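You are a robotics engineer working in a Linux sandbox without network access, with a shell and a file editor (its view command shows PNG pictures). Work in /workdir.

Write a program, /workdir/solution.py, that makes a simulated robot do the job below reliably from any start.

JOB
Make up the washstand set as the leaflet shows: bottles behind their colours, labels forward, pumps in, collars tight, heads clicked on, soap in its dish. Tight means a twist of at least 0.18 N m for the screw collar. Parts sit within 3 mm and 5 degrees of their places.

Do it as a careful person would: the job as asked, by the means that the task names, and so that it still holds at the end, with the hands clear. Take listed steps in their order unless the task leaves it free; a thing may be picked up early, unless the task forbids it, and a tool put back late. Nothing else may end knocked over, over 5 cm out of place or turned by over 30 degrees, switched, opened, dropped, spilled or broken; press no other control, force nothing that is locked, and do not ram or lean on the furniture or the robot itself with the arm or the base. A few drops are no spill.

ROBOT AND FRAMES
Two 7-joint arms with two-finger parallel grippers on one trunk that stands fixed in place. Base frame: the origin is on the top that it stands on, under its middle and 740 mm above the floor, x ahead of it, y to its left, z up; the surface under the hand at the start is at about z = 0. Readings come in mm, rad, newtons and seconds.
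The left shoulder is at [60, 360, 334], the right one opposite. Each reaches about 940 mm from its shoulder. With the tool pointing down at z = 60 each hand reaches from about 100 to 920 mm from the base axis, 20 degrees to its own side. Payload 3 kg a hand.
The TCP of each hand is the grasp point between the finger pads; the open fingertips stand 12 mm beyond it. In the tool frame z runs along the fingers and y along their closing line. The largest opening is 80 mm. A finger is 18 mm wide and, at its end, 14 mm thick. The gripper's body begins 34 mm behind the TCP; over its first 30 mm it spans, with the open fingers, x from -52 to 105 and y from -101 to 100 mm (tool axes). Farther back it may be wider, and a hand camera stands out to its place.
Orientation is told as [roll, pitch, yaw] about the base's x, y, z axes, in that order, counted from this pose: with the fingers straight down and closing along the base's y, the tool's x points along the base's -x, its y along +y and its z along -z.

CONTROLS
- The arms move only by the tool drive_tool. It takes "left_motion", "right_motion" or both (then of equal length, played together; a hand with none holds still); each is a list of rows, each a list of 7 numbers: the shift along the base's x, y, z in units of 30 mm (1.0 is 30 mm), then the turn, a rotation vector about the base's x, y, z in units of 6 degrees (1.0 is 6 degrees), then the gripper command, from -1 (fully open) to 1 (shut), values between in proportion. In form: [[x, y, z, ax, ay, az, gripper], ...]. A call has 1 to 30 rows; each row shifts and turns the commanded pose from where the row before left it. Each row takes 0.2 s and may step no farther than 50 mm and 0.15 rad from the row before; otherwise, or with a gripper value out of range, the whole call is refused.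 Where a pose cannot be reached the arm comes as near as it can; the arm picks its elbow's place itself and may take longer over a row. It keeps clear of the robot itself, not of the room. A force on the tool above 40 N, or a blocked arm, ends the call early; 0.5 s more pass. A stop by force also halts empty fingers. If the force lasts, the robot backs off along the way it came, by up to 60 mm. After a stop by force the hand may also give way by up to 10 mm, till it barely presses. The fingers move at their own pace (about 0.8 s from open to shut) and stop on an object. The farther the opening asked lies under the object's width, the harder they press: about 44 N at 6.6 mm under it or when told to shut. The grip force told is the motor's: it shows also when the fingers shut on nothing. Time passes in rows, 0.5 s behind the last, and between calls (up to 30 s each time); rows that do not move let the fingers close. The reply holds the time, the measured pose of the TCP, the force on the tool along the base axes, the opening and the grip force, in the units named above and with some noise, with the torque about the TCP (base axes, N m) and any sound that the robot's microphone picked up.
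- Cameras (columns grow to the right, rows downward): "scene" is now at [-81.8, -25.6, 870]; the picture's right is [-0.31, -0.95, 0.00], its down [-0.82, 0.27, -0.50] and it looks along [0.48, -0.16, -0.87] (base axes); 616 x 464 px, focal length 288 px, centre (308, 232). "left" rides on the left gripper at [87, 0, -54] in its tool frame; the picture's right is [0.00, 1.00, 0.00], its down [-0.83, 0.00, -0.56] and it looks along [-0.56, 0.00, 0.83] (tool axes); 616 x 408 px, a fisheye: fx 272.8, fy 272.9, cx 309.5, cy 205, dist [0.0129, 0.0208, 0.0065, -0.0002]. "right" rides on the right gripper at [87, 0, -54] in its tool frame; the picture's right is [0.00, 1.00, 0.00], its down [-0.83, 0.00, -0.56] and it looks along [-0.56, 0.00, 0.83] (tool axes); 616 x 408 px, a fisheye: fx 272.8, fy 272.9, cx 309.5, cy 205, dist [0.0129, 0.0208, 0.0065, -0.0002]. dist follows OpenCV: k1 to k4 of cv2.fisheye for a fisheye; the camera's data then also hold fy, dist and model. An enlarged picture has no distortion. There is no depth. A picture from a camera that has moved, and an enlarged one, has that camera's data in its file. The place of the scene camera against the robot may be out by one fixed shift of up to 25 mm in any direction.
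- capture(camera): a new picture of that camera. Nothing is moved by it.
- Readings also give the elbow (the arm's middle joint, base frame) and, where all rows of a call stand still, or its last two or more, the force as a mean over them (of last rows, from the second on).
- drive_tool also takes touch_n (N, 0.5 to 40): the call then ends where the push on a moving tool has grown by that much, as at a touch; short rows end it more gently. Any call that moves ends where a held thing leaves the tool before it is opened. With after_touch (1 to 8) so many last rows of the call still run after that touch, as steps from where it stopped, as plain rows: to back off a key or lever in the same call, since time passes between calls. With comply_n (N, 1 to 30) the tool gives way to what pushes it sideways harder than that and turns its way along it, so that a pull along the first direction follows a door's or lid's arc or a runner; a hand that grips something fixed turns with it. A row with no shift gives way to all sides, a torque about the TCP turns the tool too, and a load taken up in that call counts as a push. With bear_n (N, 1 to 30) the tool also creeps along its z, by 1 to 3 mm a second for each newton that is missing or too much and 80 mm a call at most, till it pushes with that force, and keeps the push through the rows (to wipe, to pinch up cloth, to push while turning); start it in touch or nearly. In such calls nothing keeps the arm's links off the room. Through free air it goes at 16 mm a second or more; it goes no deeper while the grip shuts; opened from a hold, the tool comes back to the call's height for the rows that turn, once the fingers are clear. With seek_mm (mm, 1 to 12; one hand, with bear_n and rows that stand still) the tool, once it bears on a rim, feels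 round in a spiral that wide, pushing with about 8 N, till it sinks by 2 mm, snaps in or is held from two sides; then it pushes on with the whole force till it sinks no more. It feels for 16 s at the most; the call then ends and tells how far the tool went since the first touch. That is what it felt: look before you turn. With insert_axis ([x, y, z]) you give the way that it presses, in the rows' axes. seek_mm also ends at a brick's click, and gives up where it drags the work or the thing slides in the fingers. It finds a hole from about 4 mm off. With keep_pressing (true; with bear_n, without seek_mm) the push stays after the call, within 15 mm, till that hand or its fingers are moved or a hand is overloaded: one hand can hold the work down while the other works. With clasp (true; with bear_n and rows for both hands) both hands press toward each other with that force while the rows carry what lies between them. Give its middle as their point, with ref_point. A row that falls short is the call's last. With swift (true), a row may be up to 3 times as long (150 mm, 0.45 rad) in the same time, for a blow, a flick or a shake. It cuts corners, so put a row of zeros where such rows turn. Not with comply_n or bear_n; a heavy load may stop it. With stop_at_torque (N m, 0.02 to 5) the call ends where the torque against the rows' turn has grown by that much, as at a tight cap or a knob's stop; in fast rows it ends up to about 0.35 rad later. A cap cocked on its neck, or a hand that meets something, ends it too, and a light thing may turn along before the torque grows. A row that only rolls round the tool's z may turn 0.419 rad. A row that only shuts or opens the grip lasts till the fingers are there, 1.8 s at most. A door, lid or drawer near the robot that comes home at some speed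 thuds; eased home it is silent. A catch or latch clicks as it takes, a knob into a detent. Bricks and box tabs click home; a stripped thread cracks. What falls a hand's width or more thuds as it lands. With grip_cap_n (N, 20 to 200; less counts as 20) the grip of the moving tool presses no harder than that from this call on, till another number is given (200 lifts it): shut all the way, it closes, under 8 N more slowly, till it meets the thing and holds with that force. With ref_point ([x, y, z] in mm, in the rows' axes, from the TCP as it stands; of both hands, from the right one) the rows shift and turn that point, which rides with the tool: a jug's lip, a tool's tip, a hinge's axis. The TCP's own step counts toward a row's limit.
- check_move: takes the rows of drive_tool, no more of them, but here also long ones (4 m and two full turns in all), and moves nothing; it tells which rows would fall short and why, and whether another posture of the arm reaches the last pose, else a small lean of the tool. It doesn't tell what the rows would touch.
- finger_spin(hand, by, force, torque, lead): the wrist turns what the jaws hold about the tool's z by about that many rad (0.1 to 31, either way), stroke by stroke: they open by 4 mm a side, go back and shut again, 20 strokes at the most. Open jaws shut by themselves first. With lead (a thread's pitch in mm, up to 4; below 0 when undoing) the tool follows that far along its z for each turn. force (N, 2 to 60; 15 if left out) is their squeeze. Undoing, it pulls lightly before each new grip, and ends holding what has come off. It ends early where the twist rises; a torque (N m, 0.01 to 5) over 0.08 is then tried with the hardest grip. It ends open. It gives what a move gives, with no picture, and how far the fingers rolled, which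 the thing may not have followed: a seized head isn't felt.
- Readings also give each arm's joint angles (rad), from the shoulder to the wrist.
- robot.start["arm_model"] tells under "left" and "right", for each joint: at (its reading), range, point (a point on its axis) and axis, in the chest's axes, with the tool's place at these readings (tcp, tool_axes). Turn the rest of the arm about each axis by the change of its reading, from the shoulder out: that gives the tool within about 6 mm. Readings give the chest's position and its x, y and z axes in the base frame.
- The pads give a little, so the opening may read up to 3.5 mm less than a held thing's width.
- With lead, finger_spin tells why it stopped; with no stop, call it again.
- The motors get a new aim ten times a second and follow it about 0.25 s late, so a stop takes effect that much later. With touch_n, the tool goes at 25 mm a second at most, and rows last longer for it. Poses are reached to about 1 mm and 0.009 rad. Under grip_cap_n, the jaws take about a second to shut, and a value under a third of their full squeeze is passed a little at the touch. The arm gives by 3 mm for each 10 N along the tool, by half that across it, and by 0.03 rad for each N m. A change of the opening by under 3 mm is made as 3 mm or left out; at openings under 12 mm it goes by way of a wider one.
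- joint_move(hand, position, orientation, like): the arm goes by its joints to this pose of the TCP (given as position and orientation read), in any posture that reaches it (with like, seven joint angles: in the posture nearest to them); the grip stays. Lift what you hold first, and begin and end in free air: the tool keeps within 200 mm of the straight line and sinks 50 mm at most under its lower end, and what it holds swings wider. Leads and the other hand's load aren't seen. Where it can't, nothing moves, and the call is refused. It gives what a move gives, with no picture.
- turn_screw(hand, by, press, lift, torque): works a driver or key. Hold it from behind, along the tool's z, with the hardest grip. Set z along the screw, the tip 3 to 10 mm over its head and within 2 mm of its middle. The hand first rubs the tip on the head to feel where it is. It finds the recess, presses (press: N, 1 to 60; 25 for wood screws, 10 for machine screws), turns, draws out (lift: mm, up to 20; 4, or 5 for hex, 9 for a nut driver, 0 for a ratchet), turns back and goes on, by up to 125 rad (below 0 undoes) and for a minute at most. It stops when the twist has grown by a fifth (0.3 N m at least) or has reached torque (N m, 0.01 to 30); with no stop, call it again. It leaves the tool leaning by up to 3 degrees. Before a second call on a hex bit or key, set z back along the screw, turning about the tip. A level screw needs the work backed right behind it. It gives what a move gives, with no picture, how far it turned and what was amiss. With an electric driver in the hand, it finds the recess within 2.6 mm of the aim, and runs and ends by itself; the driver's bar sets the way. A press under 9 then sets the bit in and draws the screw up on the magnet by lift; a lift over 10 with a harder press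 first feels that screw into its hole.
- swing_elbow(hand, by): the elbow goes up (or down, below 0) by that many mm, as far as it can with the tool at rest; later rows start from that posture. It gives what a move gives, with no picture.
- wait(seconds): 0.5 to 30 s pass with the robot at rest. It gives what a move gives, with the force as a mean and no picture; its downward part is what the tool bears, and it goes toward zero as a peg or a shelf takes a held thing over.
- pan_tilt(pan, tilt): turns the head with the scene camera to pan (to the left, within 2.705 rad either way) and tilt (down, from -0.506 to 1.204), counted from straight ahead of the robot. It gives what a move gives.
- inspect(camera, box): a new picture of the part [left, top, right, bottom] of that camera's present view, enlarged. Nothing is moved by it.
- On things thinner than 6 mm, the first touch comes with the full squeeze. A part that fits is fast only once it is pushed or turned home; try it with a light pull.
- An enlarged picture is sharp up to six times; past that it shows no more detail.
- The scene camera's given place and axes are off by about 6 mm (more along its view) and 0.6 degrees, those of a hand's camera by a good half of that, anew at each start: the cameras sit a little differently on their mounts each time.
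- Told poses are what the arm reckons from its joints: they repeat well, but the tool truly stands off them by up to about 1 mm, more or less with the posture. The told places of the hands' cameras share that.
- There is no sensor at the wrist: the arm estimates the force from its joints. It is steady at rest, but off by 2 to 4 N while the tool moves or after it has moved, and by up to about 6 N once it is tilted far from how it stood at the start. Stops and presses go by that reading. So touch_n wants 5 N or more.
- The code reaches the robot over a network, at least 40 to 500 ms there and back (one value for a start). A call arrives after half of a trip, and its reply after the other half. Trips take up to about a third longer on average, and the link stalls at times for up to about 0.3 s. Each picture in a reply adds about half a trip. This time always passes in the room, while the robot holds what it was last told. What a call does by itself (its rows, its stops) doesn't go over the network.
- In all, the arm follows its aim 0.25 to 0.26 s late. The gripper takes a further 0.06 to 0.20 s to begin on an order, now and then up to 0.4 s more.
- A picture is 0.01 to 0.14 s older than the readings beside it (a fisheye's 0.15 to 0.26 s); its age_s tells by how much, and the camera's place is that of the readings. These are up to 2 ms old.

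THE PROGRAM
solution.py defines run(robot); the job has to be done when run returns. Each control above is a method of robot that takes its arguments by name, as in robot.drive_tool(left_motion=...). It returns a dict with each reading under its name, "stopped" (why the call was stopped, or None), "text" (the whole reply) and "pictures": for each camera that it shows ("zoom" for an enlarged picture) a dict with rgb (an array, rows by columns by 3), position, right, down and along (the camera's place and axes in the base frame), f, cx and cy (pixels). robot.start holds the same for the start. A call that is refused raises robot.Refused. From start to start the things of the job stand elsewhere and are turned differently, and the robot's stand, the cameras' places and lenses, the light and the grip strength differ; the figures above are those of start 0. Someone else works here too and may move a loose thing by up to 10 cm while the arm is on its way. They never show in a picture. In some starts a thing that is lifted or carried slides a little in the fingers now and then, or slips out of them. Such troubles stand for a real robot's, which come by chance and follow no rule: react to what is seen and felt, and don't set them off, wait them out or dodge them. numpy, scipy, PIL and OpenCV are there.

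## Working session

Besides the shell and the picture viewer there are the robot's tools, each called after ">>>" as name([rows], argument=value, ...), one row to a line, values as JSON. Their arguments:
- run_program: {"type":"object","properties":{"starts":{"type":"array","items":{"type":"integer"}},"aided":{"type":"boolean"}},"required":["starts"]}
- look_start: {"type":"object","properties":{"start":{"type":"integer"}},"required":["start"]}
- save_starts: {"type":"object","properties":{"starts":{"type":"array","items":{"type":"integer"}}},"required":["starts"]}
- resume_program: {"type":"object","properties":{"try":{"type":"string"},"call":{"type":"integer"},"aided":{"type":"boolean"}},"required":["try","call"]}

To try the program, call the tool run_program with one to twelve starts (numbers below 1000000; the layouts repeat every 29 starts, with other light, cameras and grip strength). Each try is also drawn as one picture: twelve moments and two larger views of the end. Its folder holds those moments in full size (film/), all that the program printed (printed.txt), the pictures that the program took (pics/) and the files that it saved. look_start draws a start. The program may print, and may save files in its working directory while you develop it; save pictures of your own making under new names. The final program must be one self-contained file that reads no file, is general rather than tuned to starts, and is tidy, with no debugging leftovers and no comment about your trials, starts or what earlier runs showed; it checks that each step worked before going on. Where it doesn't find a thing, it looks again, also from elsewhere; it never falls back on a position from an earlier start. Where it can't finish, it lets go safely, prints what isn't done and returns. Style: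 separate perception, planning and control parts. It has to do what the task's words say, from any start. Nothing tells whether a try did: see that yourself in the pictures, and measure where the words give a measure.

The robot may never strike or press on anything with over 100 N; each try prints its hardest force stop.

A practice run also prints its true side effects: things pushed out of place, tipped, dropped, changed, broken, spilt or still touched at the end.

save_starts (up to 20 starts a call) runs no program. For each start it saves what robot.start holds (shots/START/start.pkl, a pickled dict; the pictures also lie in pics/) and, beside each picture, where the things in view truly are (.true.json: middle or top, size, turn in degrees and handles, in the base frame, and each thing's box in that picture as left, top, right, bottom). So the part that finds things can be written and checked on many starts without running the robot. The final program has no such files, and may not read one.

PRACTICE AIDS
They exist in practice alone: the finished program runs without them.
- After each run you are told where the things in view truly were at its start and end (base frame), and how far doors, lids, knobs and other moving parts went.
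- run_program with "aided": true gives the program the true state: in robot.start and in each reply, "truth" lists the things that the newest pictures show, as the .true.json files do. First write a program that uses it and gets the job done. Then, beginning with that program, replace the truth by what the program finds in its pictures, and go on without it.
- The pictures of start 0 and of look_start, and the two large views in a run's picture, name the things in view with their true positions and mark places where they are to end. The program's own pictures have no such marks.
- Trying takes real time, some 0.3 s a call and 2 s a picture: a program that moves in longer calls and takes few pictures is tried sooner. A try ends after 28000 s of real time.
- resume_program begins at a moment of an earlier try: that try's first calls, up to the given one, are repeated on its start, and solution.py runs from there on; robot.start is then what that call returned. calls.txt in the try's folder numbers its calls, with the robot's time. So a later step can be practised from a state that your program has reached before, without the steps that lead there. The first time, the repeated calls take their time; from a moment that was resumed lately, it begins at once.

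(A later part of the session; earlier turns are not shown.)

```bash
cd /workdir && cat src/p4_plan.py
```

```text
# ======================================================================================
# Planning
# ======================================================================================

SHOULDER, LEFT_SHOULDER = np.array([[60.0, -360.0, 334.0], [60.0, 360.0, 334.0]])
JOINT_RANGE = np.array([[-2.862, -1.728, -2.862, 0.105, -2.862, -0.576, -3.648],
                        [2.862, 1.728, 2.862, 3.037, 2.862, 3.124, 2.077]])
JOINT_RESERVE = np.array([0.1, 0.1, 0.1, 0.02, 0.1, 0.08, 0.08])
PAD_DEPTH = 3.0              # the pads' middle lies this far beyond the TCP
FAR = 60.0                   # clearances beyond this count alike


def azimuth_of(points):
    return np.arctan2(points[..., 1] - SHOULDER[1], points[..., 0] - SHOULDER[0])


def radius_of(points):
    return np.linalg.norm(points[..., :2] - SHOULDER[:2], axis=-1)


def heading_of(tool):
    return np.arctan2(-tool[..., 0, 1], tool[..., 1, 1])


def distances(tools, tool):
    """How far tool poses are from one pose, in mm; a turn counts by what it does to the hand's ends."""
    return np.linalg.norm((tools - tool)[..., :3, :], axis=-2) @ (100, 100, 0, 1)


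def arm_frames(joints):
    """The tool's pose, the elbow, the wrist and the wrist's bending axis for rows of joint angles."""
    q1, q2, q3, q4, q5, q6, q7 = joints.T
    upper_arm = turn(2, q1) @ turn(1, q2) @ turn(2, q3)
    forearm = upper_arm @ turn(1, q4)
    hand = forearm @ turn(2, q5) @ turn(1, q6)
    elbow = SHOULDER + upper_arm @ (82.5, 0, 316)
    wrist = elbow + forearm @ (-82.5, 0, 384)
    return make_pose(wrist + hand @ (-88, 0, 207), hand @ turn(2, q7)), elbow, wrist, hand[..., 1]


def own_gaps(joints):
    """How much room the forearm and the hand leave to the arm's own shoulder and column."""
    tools, elbow, wrist, axis = arm_frames(joints)
    hinge = 72 * turn(2, joints[:, 0])[:, :, 1]
    shoulder = SHOULDER + np.stack([hinge, -hinge] + [0 * hinge - drop * UP for drop in (0, 80, 160)])
    balls = [(0.75 * wrist + 0.25 * elbow + 80 * axis, 104), (wrist + 60 * axis, 143), (wrist - 45 * axis, 124)]
    balls += [(tools[:, :3] @ (*centre, 1), reach) for centre, reach in (
        ((0, 0, -215), 146), ((0, 75, -75), 144), ((0, -75, -75), 144), ((90, 0, -65), 134))]
    return np.min([np.linalg.norm(shoulder - centre, axis=2).min(0) - reach for centre, reach in balls], 0)


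def postures(tools):
    """For each tool pose the easiest joint angles that reach it, and how strained they are (inf: none do).

    The last joint is tried all over its range; the other six then follow in closed form.
    """
    tip, middle = tools[:, :3, 3], JOINT_RANGE.mean(0)
    q7 = (azimuth_of(tip) - heading_of(tools))[:, None] + np.tile(np.arange(-180, 180, 6) * DEG, 2)
    branch = np.repeat((1, -1), q7.shape[1] // 2)
    hand = tools[:, None, :3, :3] @ turn(2, -q7)
    span = tip[:, None] - hand @ (-88, 0, 207) - SHOULDER
    upper, lower = np.hypot(82.5, 316), np.hypot(82.5, 384)
    with np.errstate(invalid='ignore'):
        q4 = (np.arccos(((span ** 2).sum(2) - upper ** 2 - lower ** 2) / (2 * upper * lower))
              + np.arctan2(82.5, 316) + np.arctan2(82.5, 384))
        in_forearm = turn(1, -q4) @ (82.5, 0, 316) + (-82.5, 0, 384)
        x, y, z = np.einsum('nkij,nki->jnk', hand, span)
        q6 = branch * np.arccos(in_forearm[..., 2] / np.hypot(x, z)) - np.arctan2(x, z)
        q5 = np.arctan2(0, in_forearm[..., 0]) - np.arctan2(y, x * np.cos(q6) + z * np.sin(q6))
        arm = hand @ turn(1, -q6) @ turn(2, -q5) @ turn(1, -q4)
        side = np.where(arm[..., 2, 0] > 0, -1, 1)
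        q1 = np.arctan2(side * arm[..., 1, 2], side * arm[..., 0, 2])
        q2 = side * np.arccos(np.clip(arm[..., 2, 2], -1, 1))
        q3 = np.arctan2(side * arm[..., 2, 1], -side * arm[..., 2, 0])
        joints = middle + wrap(np.stack([q1, q2, q3, q4, q5, q6, q7], -1) - middle)
        spare = np.minimum(joints - JOINT_RANGE[0], JOINT_RANGE[1] - joints) / JOINT_RESERVE
        strain = (2 * ramp(spare, 4, 1).sum(2) + 0.4 * q3 ** 2 + joints[..., 4] ** 2
                  + 20 * ramp((arm @ (82.5, 0, 316))[..., 2], 200, 0))
        strain[~(spare > 1).all(2)] = np.inf
    live = np.isfinite(strain)
    room = own_gaps(joints[live])
    strain[live] += np.where(room > 2, 2 * ramp(room, 30, 0), np.inf)
    rows, best = np.arange(len(tools)), strain.argmin(1)
    return np.nan_to_num(joints[rows, best]), strain[rows, best]


def box_gaps(tools, boxes, points, as_drums=False):
    """For each tool pose, the least distance from the boxes that ride on it to the points."""
    gaps = np.full(len(tools), FAR)
    boxes = np.array(boxes, np.float32)
    low, high = boxes[:, 0].min(0) - FAR, boxes[:, 1].max(0) + FAR
    for index, tool in enumerate(tools):
        local = ((points - tool[:3, 3]) @ tool[:3, :3]).astype(np.float32)
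        if as_drums:
            local[:, 0], local[:, 1] = np.hypot(local[:, 0], local[:, 1]), 0
        local = local[((local > low) & (local < high)).all(1)]
        if len(local):
            beyond = np.maximum(boxes[:, 0, None] - local, local - boxes[:, 1, None])
            distances = np.linalg.norm(np.maximum(beyond, 0), axis=2) + np.minimum(beyond.max(2), 0)
            gaps[index] = min(FAR, distances.min())
    return gaps


def table_gaps(tools, boxes):
    corners = np.vstack([box_corners(extent) for extent in boxes])
    return (tools[:, 2, :3] @ corners.T).min(1) + tools[:, 2, 3]


class Obstacles:
    """The things that the arm has to miss. Hosts are those that the fingers work on."""

    def __init__(self, scene, without=None, hosts=()):
        def skins(group):
            return np.vstack([place(thing.pose, thing.shape.skin) for thing in group])
        self.all, self.foreign = skins(scene.others(without)), skins(scene.others(without, *hosts))
        self.tall = self.all[(self.all[:, 2] > 90) & (radius_of(self.all) > 110)]
        self.barred = scene.barred

    def clearance(self, tools, joints, opening, load=None):
        """The least gap from fingers, hand, forearm and load (its grasp and boxes) to anything."""
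        if not len(tools):
            return np.zeros(0)
        low, high = tools[:, :3, 3].min(0), tools[:, :3, 3].max(0)

        def near(points, reach):
            return points[np.linalg.norm(points - np.clip(points, low, high), axis=1) < reach + FAR]
        fingers = finger_boxes(opening)
        gaps = [box_gaps(tools, fingers, near(self.foreign, 80)), table_gaps(tools, fingers) + 3,
                box_gaps(tools, HAND_BOXES, near(self.all, 180)), table_gaps(tools, HAND_BOXES),
                box_gaps(tools, WRIST_DRUMS, near(self.tall, 300), as_drums=True)]
        if load:
            carried = tools @ inverse(load[0])
            gaps += [box_gaps(carried, load[1], near(self.foreign, 140)), table_gaps(carried, load[1])]
        _, elbow, wrist, axis = arm_frames(joints)
        tall = near(self.tall, 480)
        for (share, aside, radius), side in itertools.product(((0, 42, 58), (0.3, 55, 66), (0.6, 20, 66)), (-1, 1)):
            centres = wrist + share * (elbow - wrist) + side * aside * axis
            squares = (centres ** 2).sum(1)[:, None] + (tall ** 2).sum(1) - 2 * centres @ tall.T
            gaps += [np.sqrt(squares.min(1, initial=1e6)) - radius, centres[:, 2] - radius]
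        return np.min(gaps, 0)

    def costs(self, tools, opening, rises=(0,), least=2.5):
        """How awkward each tool pose is, also when lifted by the rises; inf where it can't be had."""
        costs = np.zeros(len(tools))
        for rise in rises:
            live = np.flatnonzero(np.isfinite(costs))
            lifted = raised(tools[live], rise)
            joints, strain = postures(lifted)
            gaps, reached = np.zeros(len(live)), np.isfinite(strain)
            gaps[reached] = self.clearance(lifted[reached], joints[reached], opening)
            for tool in self.barred:
                strain += 15 * ramp(distances(lifted, tool), 110, 30)
            costs[live] = np.where(gaps > least, np.maximum(costs[live], strain + 30 / np.maximum(gaps, 1)), np.inf)
        return costs


@dataclass
class Grasps:
    """Ways to hold a part. Those of one family are alike once the part is in its place."""
    poses: np.ndarray        # the tool in the part's frame
    widths: np.ndarray
    families: np.ndarray
    costs: np.ndarray


def grasps_of(kind, upright):
    """The grasps on a standing part, or else the wider choice for one that has to be stood up."""
    leans, depths = (kind.leans, (0,)) if upright else (range(-140, 141, 10), (0, 4))
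    spout = np.vstack([tube((0, -y, 17.8), (0, -y - 1, 17.8), 3.3) for y in range(13, 36, 3)])
    rows, families = [], {}
    for (heading, width, y, cost), lean, depth in itertools.product(kind.grips, leans, depths):
        rotation = tool_rotation(heading * DEG, lean * DEG)
        height = max(kind.grip_height, kind.tip_floor + 9 * np.cos(lean * DEG) + 9.5 * abs(np.sin(lean * DEG)))
        if abs(lean) > 90:       # from beneath, on a part that is upside down
            height = kind.shape.bounds[1, 2] - 1.5 + 9 * np.cos(lean * DEG) - 9.5 * abs(np.sin(lean * DEG))
        pose = make_pose((0, y, height) - (PAD_DEPTH + depth) * rotation[:, 2], rotation)
        if kind is HEADS and y == 0 and box_gaps(pose[None], finger_boxes(width), spout)[0] < 1:
            continue
        mirrored = kind.symmetry == 180 and heading >= 180
        family = (heading % kind.symmetry if kind.symmetry else 0, -y if mirrored else y, lean, depth)
        rows.append((pose, width, families.setdefault(family, len(families)),
                     cost + (lean / 18) ** 2 * upright + depth / 2))
    return Grasps(*map(np.array, zip(*rows)))


def grasp_costs(obstacles, grasps, pose, play, rises, wanted=None):
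    """The cost of each grasp on a part at this pose, with the fingers so much wider than the part."""
    tools = pose @ grasps.poses
    usable = (abs(tools[:, 2, 1]) < 0.3) & (tools[:, 2, 2] < -0.1) & (True if wanted is None else wanted)
    costs = np.full(len(tools), np.inf)
    for width in set(grasps.widths[usable]):
        group = usable & (grasps.widths == width)
        costs[group] = obstacles.costs(tools[group], min(80, width + play), rises)
    return costs


def best_pairs(grasps, pick_costs, put_costs):
    """(cost, grasp to pick with, grasp to put down with) for each family, the cheapest first."""
    pairs = []
    for family in set(grasps.families):
        members = np.flatnonzero(grasps.families == family)
        pick, put = members[pick_costs[members].argmin()], members[put_costs[members].argmin()]
        pairs.append((pick_costs[pick] + put_costs[put] + grasps.costs[pick], pick, put))
    return sorted(pair for pair in pairs if np.isfinite(pair[0]))


def routes_over(start, goal):
    """The straight way between two postures, then ways that pass ever higher over the table."""
    yield [start, goal]
    for height, reach in itertools.product((155, 225, 265, 315, 370, 430), (700, 430)):
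        overs = arm_frames(np.array([start, goal]))[0]
        overs[:, 2, 3] = np.maximum(overs[:, 2, 3], height)
        radii, outward = radius_of(overs[:, :3, 3]), turn(2, azimuth_of(overs[:, :3, 3]))[:, :, 0]
        overs[:, :3, 3] -= np.maximum(radii - reach, 0)[:, None] * outward
        for _ in range(5):
            joints, strain = postures(overs)
            overs[:, :3, 3] += 25 * (strain > 3)[:, None] * outward
        if np.isfinite(strain).all():
            yield [start, *joints, goal]


def search_route(is_free, start, goal):
    """A way between two postures from two random trees that grow toward easy postures and toward each other."""
    random = np.random.default_rng(0)
    azimuths = random.uniform(-1.5, 1.7, 300)
    easy, strain = postures(np.array([
        make_pose(place(flat_pose(*SHOULDER[:2], 0, azimuth), random.uniform((280, 0, 100), (600, 0, 450))),
                  tool_rotation(random.uniform(-np.pi, np.pi), random.uniform(-0.4, 0.4))) for azimuth in azimuths]))
    trees = [[[start]], [[goal]]]        # a node is the whole way to it
    for index, target in enumerate(easy[strain < 4]):
        own, other = trees[index % 2], trees[1 - index % 2]
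        for _ in range(4):
            way = min(own, key=lambda way: np.linalg.norm(way[-1] - target))
            step = way[-1] + random.uniform(0.15, 0.9) * unit(unit(target - way[-1]) + random.normal(0, 0.25, 7))
            if not is_free([way[-1], step]):
                break
            own.append(way + [step])
            rest = min(other, key=lambda way: np.linalg.norm(way[-1] - step))
            if is_free([step, rest[-1]]):
                route = own[-1] + rest[::-1]
                return route[::-1] if index % 2 else route
    return None


def way_out(is_free, room, start):
    """Postures that lead out of a cramped one, by small random steps toward more room, height and ease."""
    def ease(joints):
        tools = arm_frames(joints)[0]
        return (np.minimum(room(tools, joints), 35) + 0.5 * np.minimum(own_gaps(joints), 35)
                + 0.25 * np.minimum(tools[:, 2, 3], 280) + 0.15 * np.minimum(radius_of(tools[:, :3, 3]), 360)
                - 40 * tools[:, 2, 2] - abs(joints[:, [2, 4]]) @ (5, 10))
    random, way, trend = np.random.default_rng(0), [start], np.zeros(7)
    for _ in range(30):
        steps = random.normal(0, 1, (40, 7)) * random.uniform(0.01, 0.1, (40, 1)) * (1, 1, 1, 1, 2, 2, 2)
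        steps += random.uniform(0, 1.5, (40, 1)) * trend
        tries = np.clip(way[-1] + np.vstack([np.zeros(7), steps]), JOINT_RANGE[0] + 0.015, JOINT_RANGE[1] - 0.015)
        eases = ease(tries)
        best = next((index for index in np.argsort(-eases)[:6]
                     if eases[index] > eases[0] + 0.5 and is_free([way[-1], tries[index]])), None)
        trend = trend / 2 if best is None else tries[best] - way[-1]
        if best is not None:
            way.append(tries[best])
    return way


def shortened(route, is_free):
    """The route without the postures that it can do without."""
    short = [0]
    while short[-1] < len(route) - 1:
        here = short[-1]
        fars = np.unique(np.geomspace(1, len(route) - 1 - here, 9).round().astype(int))[:0:-1] + here
        short.append(next((far for far in fars if is_free([route[here], route[far]])), here + 1))
    return [route[index] for index in short]


def plan_route(obstacles, start, goal, opening, load=None):
    """Postures that lead from the start posture to the goal posture, clear of the things and of the arm itself.

    If it can, the route passes over the height of a bottle, since a bottle may not be where it was seen.
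    """
    def room(tools, joints):
        return obstacles.clearance(tools, joints, opening, load)
    ends = np.array([start, goal])
    end_tools = arm_frames(ends)[0]
    end_gaps, own_room = room(end_tools, ends), min(0, own_gaps(ends).min() - 1)
    steepest = min(np.cos(50 * DEG), -end_tools[:, 2, 2].max() - 0.1)
    lowest = table_gaps(end_tools @ inverse(load[0]), load[1]) if load else end_tools[:, 2, 3] - 12
    hang = (end_tools[:, 2, 3] - lowest).max()

    def is_free(route):
        samples = np.vstack([np.linspace(a, b, 2 + int((abs(b - a) / (*6 * [0.05], 0.15)).max()))
                             for a, b in zip(route, route[1:])])
        tools = arm_frames(samples)[0]
        under_way = np.linalg.norm(tools[:, None, :2, 3] - end_tools[:, :2, 3], axis=2).min(1) > 40
        if (((samples < JOINT_RANGE[0] + 0.01) | (samples > JOINT_RANGE[1] - 0.01)).any()
                or own_gaps(samples).min() < own_room or -tools[:, 2, 2].max() < steepest
                or (tools[under_way, 2, 3] - hang < floor).any()):
            return False
        wanted = np.minimum(end_gaps, 0.7 * end_gaps) + margin / 300 * distances(tools[:, None], end_tools) - 2
        wanted = np.minimum(margin, wanted.min(1))
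        return all((room(tools[part], samples[part]) >= wanted[part]).all() for part in (np.s_[2::6], np.s_[:]))

    for floor, margin in ((NECK_TOP + 12, 25), (0, 25), (0, 9)):
        route = next(filter(is_free, routes_over(start, goal)), None)
        if not route and not floor:
            out, home = (way_out(is_free, room, end) for end in ends)
            middle = next(filter(is_free, routes_over(out[-1], home[-1])), None) or search_route(is_free, out[-1], home[-1])
            route = middle and out[:-1] + middle + home[-2::-1]
        if route:
            return shortened(route, is_free)
    raise Trouble('there is no free way for the arm')


def view_poses(target, distance, headings, leans):
    """Tool poses from which the camera has the target in the part of its view that is free of the fingers."""
    rotations = np.array([tool_rotation(heading, lean) for heading in headings for lean in leans])
    sight = np.array([-np.sin(24 * DEG), 0, np.cos(24 * DEG)])
    return make_pose(target - rotations @ (CAMERA_IN_TOOL[:3, 3] + distance * sight), rotations)


def survey_poses(variant):
    """Tool poses high over the table whose pictures together show all of it. Each variant has its own."""
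    stations = [(-62, 21), (-40, -6), (-18, 21), (4, -6), (26, 21), (44, -6), (70, -2), (70, 21)]
    aside, reach, height = [(0, 330, 380), (-10, 390, 370), (8, 360, 340)][variant % 3]
    return [make_pose(place(flat_pose(*SHOULDER[:2], 0, (azimuth + aside) * DEG), (reach, 0, height)),
                      tool_rotation((azimuth + aside) * DEG, lean * DEG)) for azimuth, lean in stations]


def plan_view(scene, joints, points, distance=230, heading=None, leans=(-10, 5, 20, 35), lowest=175, normals=None):
    """A tool pose near the present posture with a clear view of the points, about from the heading if given.

    Points that have normals are only seen from the side that they face.
    """
    headings = np.arange(0, 360, 30) * DEG if heading is None else heading + np.arange(-45, 46, 15) * DEG
    obstacles, screens, best = Obstacles(scene), scene.screens(), (np.inf, None)
    for farther in (0, 60, 130):
        tools = view_poses(points.mean(0), distance + farther, headings, np.array(leans) * DEG)
        costs = obstacles.costs(tools, 80, least=18) + np.where(tools[:, 2, 3] < lowest, np.inf, farther / 15)
        costs += 0.5 * np.linalg.norm(postures(tools)[0] - joints, axis=1)
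        if heading is not None:
            costs += 4 * abs(wrap(heading_of(tools) - heading))
        for cost, tool in zip(costs[costs < best[0]], tools[costs < best[0]]):
            eye = place(tool, CAMERA_IN_TOOL[:3, 3])
            unseen = blocked(eye, points + 0.1 * (eye - points), screens)
            if normals is not None:
                unseen |= (unit(eye - points) * normals).sum(1) < 0.3
            if unseen.mean() < 0.85 and cost + 30 * unseen.mean() < best[0]:
                best = (cost + 30 * unseen.mean(), tool)
    if best[1] is None:
        raise Trouble('there is no place to look from')
    return best[1]


PICK_PLAY, PUT_PLAY = 16, 10         # by so much the fingers open wider than the part


@dataclass
class Transfer:
    """A way to take a part: the tool in the part's frame when it grips, and as it counts from then on."""
    cost: float
    part: Thing
    pick: np.ndarray
    put: np.ndarray
    width: float


def pick_costs(scene, part, grasps, hosts):
    hosts = [part] + [host for host in hosts if np.linalg.norm((host.middle - part.middle)[:2]) < host.shape.radius]
    return grasp_costs(Obstacles(scene, hosts=hosts), grasps, part.pose, PICK_PLAY, {0, HOVER, part.kind.lift})


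def plan_transfers(scene, part, seat):
    """The ways to take a part straight to its seat, one for each family of grasps."""
    grasps = grasps_of(part.kind, part.upright)
    picks = pick_costs(scene, part, grasps, seat.hosts + seat.sources)
    puts = grasp_costs(Obstacles(scene, part, seat.hosts), grasps, seat.goal(), PUT_PLAY, {0, HOVER, seat.rise},
                       np.isin(grasps.families, grasps.families[np.isfinite(picks)]))
    return [Transfer(cost, part, grasps.poses[pick], grasps.poses[put], grasps.widths[pick])
            for cost, pick, put in best_pairs(grasps, picks, puts)]


def open_places(scene, part, count=5):
    """A few bare places on the table that are easy to reach and far from the other things."""
    things = Obstacles(scene, part).all
    room = cKDTree(things[things[:, 2] < 300, :2]).query(scene.bare)[0]
    merits = (np.minimum(room, 120) - 0.15 * abs(radius_of(scene.bare) - 450)
              - 0.03 * np.linalg.norm(scene.bare - part.pose[:2, 3], axis=1))
    chosen = []
    for index in np.argsort(-merits):
        if room[index] > 50 and all(np.linalg.norm(scene.bare[index] - other) > 60 for other in chosen):
            chosen.append(scene.bare[index])
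    return chosen[:count]


def plan_aside(scene, part, grasp, width):
    """A pose in the open in which a part that is held by this grasp can be let go, upright if that can be."""
    obstacles, places = Obstacles(scene, part), open_places(scene, part)
    beneath = unit(grasp[:3, 2] * (1, 1, 0))
    for down in (-UP, beneath):
        if places and down @ grasp[:3, 2] > 0.4:
            rest = part.shape.resting(down)
            goals = np.array([flat_pose(*spot, 0, yaw * DEG) @ rest for spot in places for yaw in ALL_ROUND[::2]])
            costs = obstacles.costs(goals @ grasp, min(80, width + PUT_PLAY), (0, HOVER))
            costs += np.repeat(np.arange(len(places)), len(goals) // len(places))
            if np.isfinite(costs.min()):
                return goals[costs.argmin()]
    return None


def hemmed_in(scene, caddy):
    """The small loose parts that will be much harder to grip once the bottles stand in the caddy with their pumps."""
    def cost(state, part):
        grasps = grasps_of(part.kind, part.upright)
        return (pick_costs(state, part, grasps, []) + grasps.costs).min()
    later = copy.copy(scene)
    later.things = scene.others(*scene.loose(BOTTLES), *scene.loose(INSERTS))
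    for x, (shape, height) in itertools.product(POCKET_X, ((BOTTLE, 0), (INSERT, NECK_TOP))):
        later.add('', shape, caddy.pose @ flat_pose(x, POCKET_Y, POCKET_FLOOR + height))
    return [part for kind in (COLLARS, HEADS, SOAPS) for part in scene.loose(kind)
            if cost(later, part) > max(12, cost(scene, part) + 2)]


def plan_rescue(scene, part, hosts):
    """A way to take a part that can't go straight to its seat, such that it can be put down in the open."""
    grasps = grasps_of(part.kind, part.upright)
    leans = np.arccos(-grasps.poses[:, 2, 2]) / DEG
    costs = pick_costs(scene, part, grasps, hosts) + grasps.costs + np.maximum(leans - 40, 0) / 4
    for index in np.argsort(costs)[:min(12, np.isfinite(costs).sum())]:
        if plan_aside(scene, part, grasps.poses[index], grasps.widths[index]) is not None:
            return Transfer(costs[index], part, grasps.poses[index], grasps.poses[index], grasps.widths[index])
    raise Trouble(f'the {part.name} cannot be gripped where it is')


def peep_pose(obstacles, tool, opening, load, points):
    """A pose at or beside the given one from which the load leaves the points in view."""
    away = turn(2, heading_of(tool))[:, 0]
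    tools = np.array([shifted(tool, aside * away + up * UP)
                      for aside, up in ((0, 0), (15, 0), (30, 0), (30, 20), (45, 15), (0, 30), (60, 25))])
    joints, strain = postures(tools)
    gaps = obstacles.clearance(tools, joints, opening, load)
    costs = np.arange(len(tools)) * 0.02
    for index, pose in enumerate(tools):
        screens = [(pose, hand_screens(opening)), (pose @ inverse(load[0]), np.array(load[1]) + [[-3], [3]])]
        costs[index] += blocked(place(pose, CAMERA_IN_TOOL[:3, 3]), points, screens).mean()
    costs[1:][np.isinf(strain[1:]) | (gaps[1:] < min(8, gaps[0] - 0.5))] = np.inf
    return tools[costs.argmin()]


def plan_strokes(scene, stack, collar):
    """The tool in the collar's frame at the start of a clockwise stroke, and the angle free for the stroke."""
    grasps, obstacles = grasps_of(COLLARS, True), Obstacles(scene, hosts=stack)
    grasps.poses = raised(grasps.poses, 1.5)
    tight = flat_pose(*collar.pose[:2, 3], POCKET_FLOOR + COLLAR_TIGHT)
    costs = grasp_costs(obstacles, grasps, tight, 12, (0, HOVER)) + grasps.costs
    wrists = postures(tight @ grasps.poses)[0][:, 6]
    best = (np.inf, None, 0)
    for family in set(grasps.families):
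        members = np.flatnonzero(grasps.families == family)
        for first, steps in itertools.product(range(len(members)), (2, 3, 4, 6, 8)):
            span = members[(first - np.arange(steps + 1)) % len(members)]
            cost = costs[span].max() + 30 / steps
            if cost < best[0] and (abs(np.diff(wrists[span])) < 0.7).all():
                best = (cost, grasps.poses[span[0]], steps * 2 * np.pi / len(members))
    if best[1] is None:
        raise Trouble('there is no room to turn the collar')
    return best[1:]


def plan_push(scene, stack, top):
    """The tool pose at which the shut fingertips touch a point from above."""
    tools, costs = [], []
    for heading, lean in itertools.product(ALL_ROUND, (0, -12, 12, 24, 36)):
        rotation = tool_rotation(heading * DEG, lean * DEG)
        tools.append(make_pose(top - rotation @ (-8 * np.sign(lean), 0, 12), rotation))
        costs.append(abs(lean) / 3)
    costs = costs + Obstacles(scene, hosts=stack).costs(np.array(tools), 0, (-4, 30))
    if np.isinf(costs.min()):
        raise Trouble('there is no room to push the head')
    return tools[costs.argmin()]
```

```bash
cd /workdir && cat src/p5_control.py
```

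```text
# ======================================================================================
# Control
# ======================================================================================

TWIST = 0.33                 # N m: well over the asked twist, as the arm only estimates it


def told_pose(reading, hand):
    rotation = Rotation.from_euler('xyz', reading[hand + '_orientation']).as_matrix() @ TOOL_DOWN
    return make_pose(reading[hand + '_position'], rotation)


def rows_between(start, goal, step, opening):
    """drive_tool's rows for a straight move in steps of at most so many mm."""
    shift = goal[:3, 3] - start[:3, 3]
    twist = rotation_vector(goal[:3, :3] @ start[:3, :3].T)
    count = int(max(1, np.ceil(np.linalg.norm(shift) / step), np.ceil(np.linalg.norm(twist) / 0.13)))
    grip = np.clip(1 - opening / 40, -1, 1)
    return [[float(value) for value in (*shift / count / 30, *twist / count / (6 * DEG), grip)]] * count


def park_left_arm(robot):
    """Lifts the left hand straight up, then draws it in high above the work. Tells where it ends."""
    start = told_pose(robot.start, 'left')
    lifted, parked = start.copy(), start.copy()
    lifted[2, 3] = max(start[2, 3], 420)
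    parked[:3, 3] = LEFT_SHOULDER + 350 * unit((start[:3, 3] - LEFT_SHOULDER) * (1, 1, 0)) + 366 * UP
    rows = rows_between(start, lifted, 35, 80) + rows_between(lifted, parked, 35, 80)
    for first in range(0, len(rows), 30):
        reply = robot.drive_tool(left_motion=rows[first:first + 30])
    return make_pose(reply['left_position'])


class Arm:
    """Moves the right arm, takes pictures with its camera and keeps the newest readings."""

    def __init__(self, robot, calibration):
        self.robot, self.calibration = robot, calibration
        self.reading = dict(robot.start)
        self.lens = {key: value for key, value in robot.start['pictures']['right'].items() if key != 'rgb'}
        self.aim = self.tool         # the commanded pose
        self.opening = 80.0          # the commanded opening

    @property
    def tool(self):
        return told_pose(self.reading, 'right')

    @property
    def joints(self):
        return np.array(self.reading['right_joint angles'])

    @property
    def width(self):
        return self.reading['right_grip_width']

    def call(self, control, **arguments):
        try:
            reply = getattr(self.robot, control)(**arguments)
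        except self.robot.Refused as refusal:
            raise Trouble(f'{control} was refused: {refusal}') from None
        self.reading.update(reply)
        return reply

    def trace(self, poses, step=35, **options):
        """Moves the tool through the poses in straight lines. Tells whether it got through with no stop."""
        legs = list(zip([self.aim, *poses], [*poses, poses[-1]]))
        rows = [row for start, goal in legs for row in rows_between(start, goal, step, self.opening)]
        for first in range(0, len(rows), 30):
            reply = self.call('drive_tool', right_motion=rows[first:first + 30], **options)
            if reply['stopped']:
                self.aim = self.tool
                if 'force on the tool changed' not in reply['stopped'] and 'torque' not in reply['stopped']:
                    raise Trouble(f'the move was stopped: {reply["stopped"]}')
                return False
        self.aim = poses[-1]
        return True

    def glide(self, goal, step=35):
        """Moves the tool in a straight line through free air."""
        self.trace([goal], step)
        if distances(self.tool, goal) > 12:
            self.aim = self.tool
            raise Trouble('the arm fell short')

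    def feel(self, goal, step=3, force=7):
        """Moves the tool slowly in a straight line. Tells whether it touched something on the way."""
        return not self.trace([goal], step, touch_n=force)

    def settle(self, goal):
        """Glides to a pose and takes out what the arm then stands off it."""
        self.glide(goal)
        miss = goal[:3, 3] - self.tool[:3, 3]
        if np.linalg.norm(miss[:2]) > 0.5:
            self.glide(shifted(goal, miss))

    def grip(self, opening, **options):
        """Sets the fingers. Once they have let go of something, the commanded pose is taken from the readings."""
        held, self.opening = self.opening == 0, opening
        self.call('drive_tool', right_motion=rows_between(self.aim, self.aim, 1, opening), **options)
        if held and opening:
            self.aim = self.tool

    def swing(self, joints):
        """Goes by the joints to a posture. If the robot finds no way for that, the tool is led along the same path."""
        path = arm_frames(np.linspace(self.joints, joints, 7))[0][1:]
        goal = path[-1]
        orientation = Rotation.from_matrix(goal[:3, :3] @ TOOL_DOWN).as_euler('xyz')
        try:
            stopped = self.call('joint_move', hand='right', position=goal[:3, 3].tolist(),
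                                orientation=orientation.tolist(), like=joints.tolist())['stopped']
        except Trouble:
            stopped = not self.trace(list(path), step=20)
        self.aim = goal
        if stopped or distances(self.tool, goal) > 12:
            self.aim = self.tool
            raise Trouble(f'the arm did not get through: {stopped or "it fell short"}')

    def follow(self, route):
        """Swings through the postures of a route, in pieces so short that the tool's path stays known."""
        for start, goal in zip(route, route[1:]):
            ends = arm_frames(np.linspace(start, goal, 3))[0][:, :3, 3]
            bulge = np.linalg.norm(ends[1] - (ends[0] + ends[2]) / 2)
            if abs(goal - start).max() > 0.004:
                for joints in np.linspace(start, goal, 2 + int(np.sqrt(bulge / 35)))[1:]:
                    self.swing(joints)

    def as_picture(self, data):
        return Picture(data, self.calibration, (self.tool, hand_screens(self.width)))

    def capture(self):
        return self.as_picture(self.call('capture', camera='right')['pictures']['right'])

    def zoom(self, points, margin):
        """An enlarged picture of the points, with so many mm around them."""
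        camera = self.tool @ CAMERA_IN_TOOL @ self.calibration.mount
        local = place(inverse(camera), points)
        pixels = to_pixels(self.lens, local)
        middle = (pixels.min(0) + pixels.max(0)) / 2
        half = np.ptp(pixels, axis=0).max() / 2 + margin * self.lens['f'] / np.linalg.norm(local, axis=1).min()
        half = np.clip(half, 40, 200)
        middle = np.clip(middle, half, np.array([616, 408]) - half)
        box_ = [int(value) for value in (*middle - half, *middle + half)]
        return self.as_picture(self.call('inspect', camera='right', box=box_)['pictures']['zoom'])


def screw_down(arm, tight, grasp, angle, height, ease):
    """Turns a collar clockwise stroke by stroke, from a height above its tight pose. Tells whether it got tight.

    The open fingers are round the collar before and after. The squeeze is so light that they slip before the
    thread comes to harm. With ease, the collar is first turned back by a stroke.
    """
    def hand(above, turned):
        return raised(tight, above) @ flat_pose(0, 0, 0, -turned) @ grasp

    def arc(start, end):
        return np.linspace(start, end, 2 + int(abs(end - start) / 0.125))[1:]

    if ease:
        arm.trace([hand(height, turned) for turned in arc(0, angle)])
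        arm.grip(0, grip_cap_n=42)
        arm.trace([hand(height, turned) for turned in arc(angle, 0)])
        arm.grip(44)
    total = stops = 0
    while stops < 2 and total < 12 * np.pi:
        turns = np.arange(0, min(angle, 40 * DEG), 2 * DEG) if stops else np.r_[0, arc(0, angle)]
        heights = np.maximum(0, height - THREAD_PITCH * turns / (2 * np.pi))
        arm.grip(0, grip_cap_n=np.interp(total, (7 * np.pi, 10 * np.pi), (27, 42)))
        if not 28 < arm.width < 35:
            raise Trouble('the grip missed the collar')
        through = arm.trace([hand(*pair) for pair in zip(heights[1:], turns[1:])], stop_at_torque=TWIST)
        turned = wrap(heading_of(hand(0, 0)) - heading_of(arm.tool))
        height, total = np.interp(turned, turns, heights), total + max(turned, 30 * DEG)
        stops = 0 if through else stops + 1
        dbg_stroke(arm, tight, total, turned, through, hand(height, turned))
        arm.grip(44)
        if stops < 2:
            arm.trace([hand(height, back) for back in arc(turned, 0)])
    return stops == 2


def push_home(arm, tool):
    """Pushes down on a head ever more firmly, toward the tool pose that it has at home. Tells whether it snapped."""
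    def snapped(what):
        dbg_push(arm, tool, what)
        return 'snap' in arm.reading['text']
    for force in (20, 30):
        arm.feel(raised(tool, -16), step=1.2, force=force)
        if snapped(force):
            return True
    arm.call('drive_tool', right_motion=25 * rows_between(tool, tool, 1, 0), bear_n=30, insert_axis=[0, 0, -1])
    arm.aim = arm.tool
    if snapped('bear'):
        return True
    arm.trace([raised(arm.aim, 12)], step=3)
    arm.aim = arm.tool
    with suppress(Trouble):
        arm.feel(raised(tool, -18), step=1.2, force=36)
    return snapped(36)
```

```bash
cd /workdir && sed -n 1,330p src/p6_job.py
```

```text
# ======================================================================================
# The job
# ======================================================================================

TRIES = 4                    # of one step, before all is looked over anew
MISHAPS = 12                 # so often the work is taken up again
LIKELY = 0.4                 # a fit with a lower score is taken as a miss


class Scout:
    """Moves the camera about and finds the things."""

    def __init__(self, robot):
        self.calibration = Calibration()
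        self.arm = Arm(robot, self.calibration)
        self.scene = Scene()
        self.scene.add('left hand', PARKED_HAND, park_left_arm(robot))
        self.caddy = self.stand = self.colours = None
        self.held = self.grasp = None        # the part in the fingers, and the tool's pose in that part's frame
        self.sweeps = 0

    @property
    def load(self):
        return self.held and (self.grasp, self.held.shape.boxes)

    def travel(self, tool, opening=None):
        """Takes the hand to a pose, round or over what is in the way, and sets empty fingers to an opening."""
        arm = self.arm
        joints, strain = postures(tool[None])
        try:
            if np.isinf(strain[0]):
                raise Trouble('a pose is out of reach')
            arm.follow(plan_route(Obstacles(self.scene, self.held), arm.joints, joints[0], arm.width, self.load))
        except Trouble:
            self.scene.barred.append(tool)
            raise
        if opening is not None and opening != arm.opening:
            arm.grip(opening)

    def look_at(self, points, margin, **wishes):
        self.travel(plan_view(self.scene, self.arm.joints, points, **wishes), 80)
        return self.arm.zoom(points, margin)

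    def sweep(self):
        """Wide pictures of the whole table, each time from other places."""
        pictures, tools = [], survey_poses(self.sweeps)
        self.sweeps += 1
        for tool in np.array(tools)[np.isfinite(Obstacles(self.scene).costs(np.array(tools), 80, least=15))]:
            with suppress(Trouble):
                self.travel(tool, 80)
                pictures.append(self.arm.capture())
        if len(pictures) < 3:
            raise Trouble('the table cannot be looked over')
        return pictures

    def survey(self):
        """Looks over the table, forgets what is no longer in its place and searches for what is missing."""
        scene, first = self.scene, self.colours is None
        wide = self.sweep()
        if first:
            self.find_fixtures(wide)
        else:
            self.follow_caddy(wide)
            scene.things = [thing for thing in scene.things
                            if not thing.kind or thing.seated or is_there(wide, thing)]
        if scene.count(INSERTS) < 3:
            with suppress(Trouble):
                self.find_pumps()
        for colour in BOTTLE_COLOURS:
            self.find_parts(wide, colour, {BOTTLES: 1})
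        self.find_parts(wide, 'pink', {SOAPS: 1})
        self.find_parts(wide, 'black', {COLLARS: 3, HEADS: 3})
        self.find_parts(wide, 'pale', {INSERTS: 3})
        if scene.bare is None:
            scene.bare = find_bare_table(wide, [thing for thing in scene.things if thing.kind or thing.colour])
        dbg_scene(self)

    def find_fixtures(self, wide):
        """Finds the leaflet, the caddy and the stand, calibrates the camera and reads the caddy's colours."""
        scene = self.scene
        self.calibration.wood = wood_tints(wide)
        scene.things = [thing for thing in scene.things if not thing.colour]
        found = []
        for name, shape, find in (('leaflet', LEAFLET, find_leaflet), ('caddy', CADDY, find_caddy),
                                  ('stand', STAND, find_stand)):
            score, pose = find(wide, scene.screens())
            dbg(name, round(score, 2))
            if score < 0.5:
                raise Trouble(f'the {name} was not found')
            found.append(scene.add(name, shape, pose, 'pale'))
        leaflet, self.caddy, self.stand = found
        wall = scene.add('wall', WALL, leaflet.pose, 'pale')
        close = self.measure_caddy(wide, mount_slack=(4, 4, 4, 0.008, 0.008, 0.008))
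        leaflet.pose = wall.pose = fit_pose(wide, LEAFLET, 'pale', leaflet.pose, ON_TABLE,
                                            scene.screens(leaflet, wall), COARSE[2:] + FINE[:2]).pose
        self.colours = mark_colours(close, self.caddy)

    def measure_caddy(self, wide, mount_slack=None):
        """Looks at the caddy from all sides and fits its pose, with the camera's mount if that is given slack."""
        caddy, close = self.caddy, []
        for side in (170, 80, -10, -100):
            with suppress(Trouble):
                close.append(self.look_at(caddy.corners, 0, distance=250, leans=(0, 12),
                                          heading=azimuth_of(caddy.middle) + side * DEG))
        fit = fit_pose(close + wide, CADDY, 'pale', caddy.pose, (30, 30, 0.3, 0.002, 0.002, 0.3),
                       self.scene.screens(caddy), COARSE[1:] + FINE, mount_slack=mount_slack)
        dbg('calibrated', fit.sharp, self.calibration.mount[:3, 3], rotation_vector(self.calibration.mount[:3, :3]) / DEG)
        if fit.sharp < 0.6 or len(close) < 2:
            raise Trouble('the caddy is not where it seemed to be')
        self.shift_caddy(flat_pose(*fit.pose[:2, 3], 0, yaw_of(fit.pose)))
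        return close

    def shift_caddy(self, pose):
        """Notes a new pose for the caddy and for all that sits in it."""
        move = pose @ inverse(self.caddy.pose)
        for thing in self.scene.things:
            if thing.seated or thing is self.caddy:
                thing.pose = move @ thing.pose

    def follow_caddy(self, wide):
        """Makes sure that the caddy is still in its place, or else finds it again."""
        caddy, scene = self.caddy, self.scene
        fit = fit_pose(wide, CADDY, 'pale', caddy.pose, ON_TABLE, scene.screens(caddy), COARSE[2:] + FINE[:2])
        dbg('caddy again', round(fit.sharp, 2), round(distances(fit.pose, caddy.pose), 1))
        if fit.sharp < 0.5:
            score, pose = find_caddy(wide, scene.screens(caddy, *(thing for thing in scene.things if thing.kind)))
            if score < 0.3:
                raise Trouble('the caddy was not found')
            self.shift_caddy(pose)
        if fit.sharp < 0.5 or distances(fit.pose, caddy.pose) > 7:
            self.measure_caddy(wide)

    def find_pumps(self):
        """Fits the pumps in their stand, and the stand to them."""
        scene, stand = self.scene, self.stand
        holes = [stand.pose @ flat_pose(x, 0, STAND_TOP) for x in STAND_HOLES]
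        picture = self.look_at(np.array([hole[:3, 3] + 15 * UP for hole in holes]), 35, lowest=220)
        scene.things = scene.others(*(pump for pump in scene.loose(INSERTS) if pump.upright))
        fits = [fit_pose([picture], INSERT, 'pale', hole, resting_slack(INSERTS, hole, 0.3), scene.screens())
                for hole in holes]
        dbg('pumps', [round(float(fit.score), 2) for fit in fits])
        pumps = [scene.add('pump', INSERT, fit.pose, 'pale', INSERTS) for fit in fits if fit.score > 0.55]
        if len(pumps) == 3:
            row = np.array([pump.pose[:2, 3] for pump in pumps])
            stand.pose = flat_pose(*row.mean(0), 0, np.arctan2(*(row[2] - row[0])[::-1]))

    def find_parts(self, wide, colour, counts):
        """Takes a close look at each spot of a colour in the wide pictures, till there are so many of each kind."""
        scene = self.scene

        def missing():
            return [kind for kind, count in counts.items() if scene.count(kind, colour) < count]
        if not missing():
            return
        height, radius = (60, 28) if BOTTLES in counts else (17, 24 if SOAPS in counts else 16)
        spots = [(strength, spot) for strength, spot in find_spots(wide, colour, height, radius, scene.fixed())
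                 if not scene.part_at(spot)]
        for strength, spot in spots[:sum(count - scene.count(kind, colour) for kind, count in counts.items()) + 3]:
            if not missing() or scene.part_at(spot):
                continue
            try:
                picture = self.look_at(spot + box_corners(box(radius, radius, height)), 70 if INSERTS in counts else 35)
            except Trouble:
                continue
            nearer = [point for _, point in find_spots([picture], colour, height, radius, scene.things)
                      if np.linalg.norm(point - spot) < 1.5 * radius]
            kind, fit = identify(picture, counts, colour, (nearer + [spot])[0], scene.screens())
            dbg('spot', colour, round(strength, 2), spot, nearer[:1], kind and kind.name, round(fit.score, 2), round(fit.sharp, 2), round(fit.seen, 2), kind and round(tilt_of(fit.pose) / DEG))
            if fit.score > 0.55 and fit.seen > 0.4 and kind in missing():
                part = scene.add(f'{colour} bottle' if kind is BOTTLES else kind.name, kind.shape, fit.pose, colour, kind)
                if kind is BOTTLES:
                    self.find_label(part, [picture])

    def look_at_sides(self, bottles, sides):
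        patches = [side_patch(bottle, side) for bottle in bottles for side in sides]
        points = np.vstack([points[::5] for points, _ in patches])
        normals = np.repeat([normal for _, normal in patches], len(points) // len(patches), 0)
        return self.look_at(points, 60, distance=240, leans=(-25, -12, 0, 50), normals=normals)

    def find_label(self, bottle, pictures):
        """Looks round a standing bottle till its label is found, and makes that side the front of its frame."""
        bottle.front_known = False
        with suppress(Trouble):
            while bottle.upright:
                signs = label_signs(pictures, bottle, self.scene.screens(bottle))
                side = label_side(signs)
                dbg('label', signs, side)
                if side is not None:
                    bottle.pose, bottle.front_known = bottle.pose @ flat_pose(0, 0, 0, side * np.pi / 2), True
                if side is not None or len(pictures) > TRIES:
                    return
                open_sides = np.flatnonzero(~(signs < 0.25))
                pictures.append(self.look_at_sides([bottle], open_sides if len(open_sides) else range(4)))


@dataclass
class Seat:
    """Where a part goes: a place in the frame of its host, met from straight above."""
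    host: Thing
    position: np.ndarray
    facing: Thing                # the thing that gives the direction
    rise: float                  # the part hangs clear this far above its goal
    catch: float                 # a part that stops higher than this above the goal has missed it
    marks: np.ndarray            # points of the host that the camera needs to see
    hosts: list                  # the things that the fingers work close to
    sources: list                # the things that may hold the part beforehand

    def goal(self):
        return flat_pose(*place(self.host.pose, self.position), yaw_of(self.facing.pose))

    def landmarks(self):
        return place(self.host.pose, self.marks)

    def refit(self, picture, scene):
        host = self.host
        slack = (3, 3, 0.3, 0.003, 0.003, 1e-4 if host.shape is INSERT else 0.02)
        fit = fit_pose([picture], host.shape, host.colour, host.pose, slack, scene.screens(host), COARSE[3:] + FINE)
        dbg('host', host.name, 'score', round(fit.score, 2), 'sharp', round(fit.sharp, 2), 'seen', round(fit.seen, 2), 'moved', (fit.pose - host.pose)[:3, 3], vs_truth(host, fit.pose))
        if fit.sharp < 0.55:
            raise Trouble(f'the {host.name} is not where it was')
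        host.pose = fit.pose


class Worker(Scout):
    """Takes parts up and puts them down."""

    def forget(self, part):
        self.scene.things = self.scene.others(part)

    def take(self, plan):
        """Looks at a part from above its grasp, grips it and lifts it."""
        arm, scene, part = self.arm, self.scene, plan.part
        self.travel(raised(part.pose @ plan.pick, HOVER), min(80, plan.width + PICK_PLAY))
        fit = fit_pose([arm.zoom(part.corners, 15)], part.shape, part.colour, part.pose,
                       resting_slack(part.kind, part.pose), scene.screens(part), COARSE[1:] + FINE)
        dbg('take', part.name, 'score', round(fit.score, 2), 'sharp', round(fit.sharp, 2), 'seen', round(fit.seen, 2), 'moved', round(distances(fit.pose, part.pose), 1), vs_truth(part, fit.pose))
        if (fit.score < LIKELY or fit.sharp < 0.6 or angle_between(fit.pose, part.pose) > 12 * DEG
                or np.linalg.norm(place(fit.pose, part.shape.middle) - part.middle) > 8):
            self.forget(part)
            raise Trouble(f'the {part.name} is not where it was')
        part.pose = fit.pose
        tool = part.pose @ plan.pick
        arm.settle(raised(tool, HOVER))
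        if arm.feel(raised(arm.aim, -HOVER), step=5, force=8) and arm.tool[2, 3] > tool[2, 3] + 2:
            scene.barred.append(tool)
            raise Trouble(f'the hand met something at the {part.name}')
        arm.grip(0, grip_cap_n=part.kind.squeeze)
        dbg('width', arm.width, plan.width, arm.reading['right_grip_force'])
        if not -4 < arm.width - plan.width < 2.5:
            self.forget(part)
            raise Trouble(f'the grip missed the {part.name}')
        self.held, self.grasp = part, plan.put
        arm.trace([raised(arm.aim, 16)], step=4)
        arm.glide(raised(arm.aim, part.kind.lift - 16), step=12)

    def see_load(self, also=()):
        """Sees how the load sits in the fingers, in a picture that shows some more points too."""
        arm, part = self.arm, self.held
        part.pose = arm.tool @ inverse(self.grasp)
        picture = arm.zoom(np.vstack([part.corners, *also]), 8)
        fit = fit_held(picture, part, self.grasp, self.scene.screens(part))
        dbg('held', part.name, 'score', round(fit.score, 2), 'sharp', round(fit.sharp, 2), 'seen', round(fit.seen, 2), 'slip', (inverse(part.pose) @ fit.pose)[:3, 3], round(angle_between(fit.pose, part.pose) / DEG, 1), vs_truth(part, fit.pose))
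        if fit.score < LIKELY or arm.width < 3:
            raise Trouble(f'the {part.name} is not seen in the fingers')
        part.pose, self.grasp = fit.pose, inverse(fit.pose) @ arm.tool
        return picture

    def bring(self, tool):
        """Takes the loaded hand to a pose; straight there if that is near."""
        if distances(self.arm.tool, tool) > 90:
            self.travel(tool)
        else:
            self.arm.glide(tool, step=12)

    def aim_load(self, seat):
        """Sees how the load sits in the fingers and where its seat is, till it hangs right above that."""
        arm, scene = self.arm, self.scene
        for _ in range(TRIES):
            over = raised(seat.goal() @ self.grasp, seat.rise)
            self.bring(peep_pose(Obstacles(scene, self.held, seat.hosts), over, arm.width, self.load, seat.landmarks()))
            seat.refit(self.see_load(seat.landmarks()), scene)
            better = seat.goal() @ self.grasp
            if np.isinf(Obstacles(scene, self.held, seat.hosts).costs(better[None], arm.width, (0, seat.rise), -1.5)[0]):
                raise Trouble(f'the {self.held.name} sits badly in the fingers')
            if distances(raised(better, seat.rise), over) < 10:
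                arm.settle(raised(better, seat.rise))
                return
        raise Trouble(f'the {self.held.name} does not come to rest in the fingers')

    def lower(self, rise):
        """Lowers the load from so far above its goal till it touches. Tells how far above the goal it then is."""
        arm = self.arm
        bottom = raised(arm.aim, -rise - 4)
        if not (rise > 40 and arm.feel(raised(bottom, 30), step=5)):
            arm.feel(bottom, step=2.5)
        return arm.tool[2, 3] - bottom[2, 3] - 4

    def let_go(self):
        """Opens the fingers a little and draws them off upward."""
        arm = self.arm
        if self.held:
            self.held.pose = arm.tool @ inverse(self.grasp)
        self.held = self.grasp = None
        if arm.opening == 0:
            arm.grip(min(80, arm.width + PUT_PLAY + 1))
        arm.glide(raised(arm.aim, HOVER), step=10)

    def put_aside(self):
        """Puts the load down in the open, or a pump back into the stand."""
        scene, part = self.scene, self.held
        if part.kind is INSERTS:
            holes = [self.stand.pose @ flat_pose(x, 0, STAND_TOP, yaw * DEG) for x in STAND_HOLES for yaw in ALL_ROUND]
            holes = np.array([hole for hole in holes if scene.part_at(hole[:3, 3]) in (None, part)])
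            costs = Obstacles(scene, part, [self.stand]).costs(holes @ self.grasp, 30, (0, part.kind.lift))
            goal = holes[costs.argmin()] if np.isfinite(costs).any() else None
        else:
            goal = plan_aside(scene, part, self.grasp, self.arm.width)
        if goal is None:
            raise Trouble(f'there is no place to put the {part.name} down')
        self.bring(raised(goal @ self.grasp, part.kind.lift))
        with suppress(Trouble):
            self.see_load()
        self.arm.settle(raised(goal @ self.grasp, part.kind.lift))
        dbg('aside', part.name, goal[:3, 3], round(tilt_of(goal) / DEG))
        self.lower(part.kind.lift)
        self.let_go()
        part.pose = goal
```

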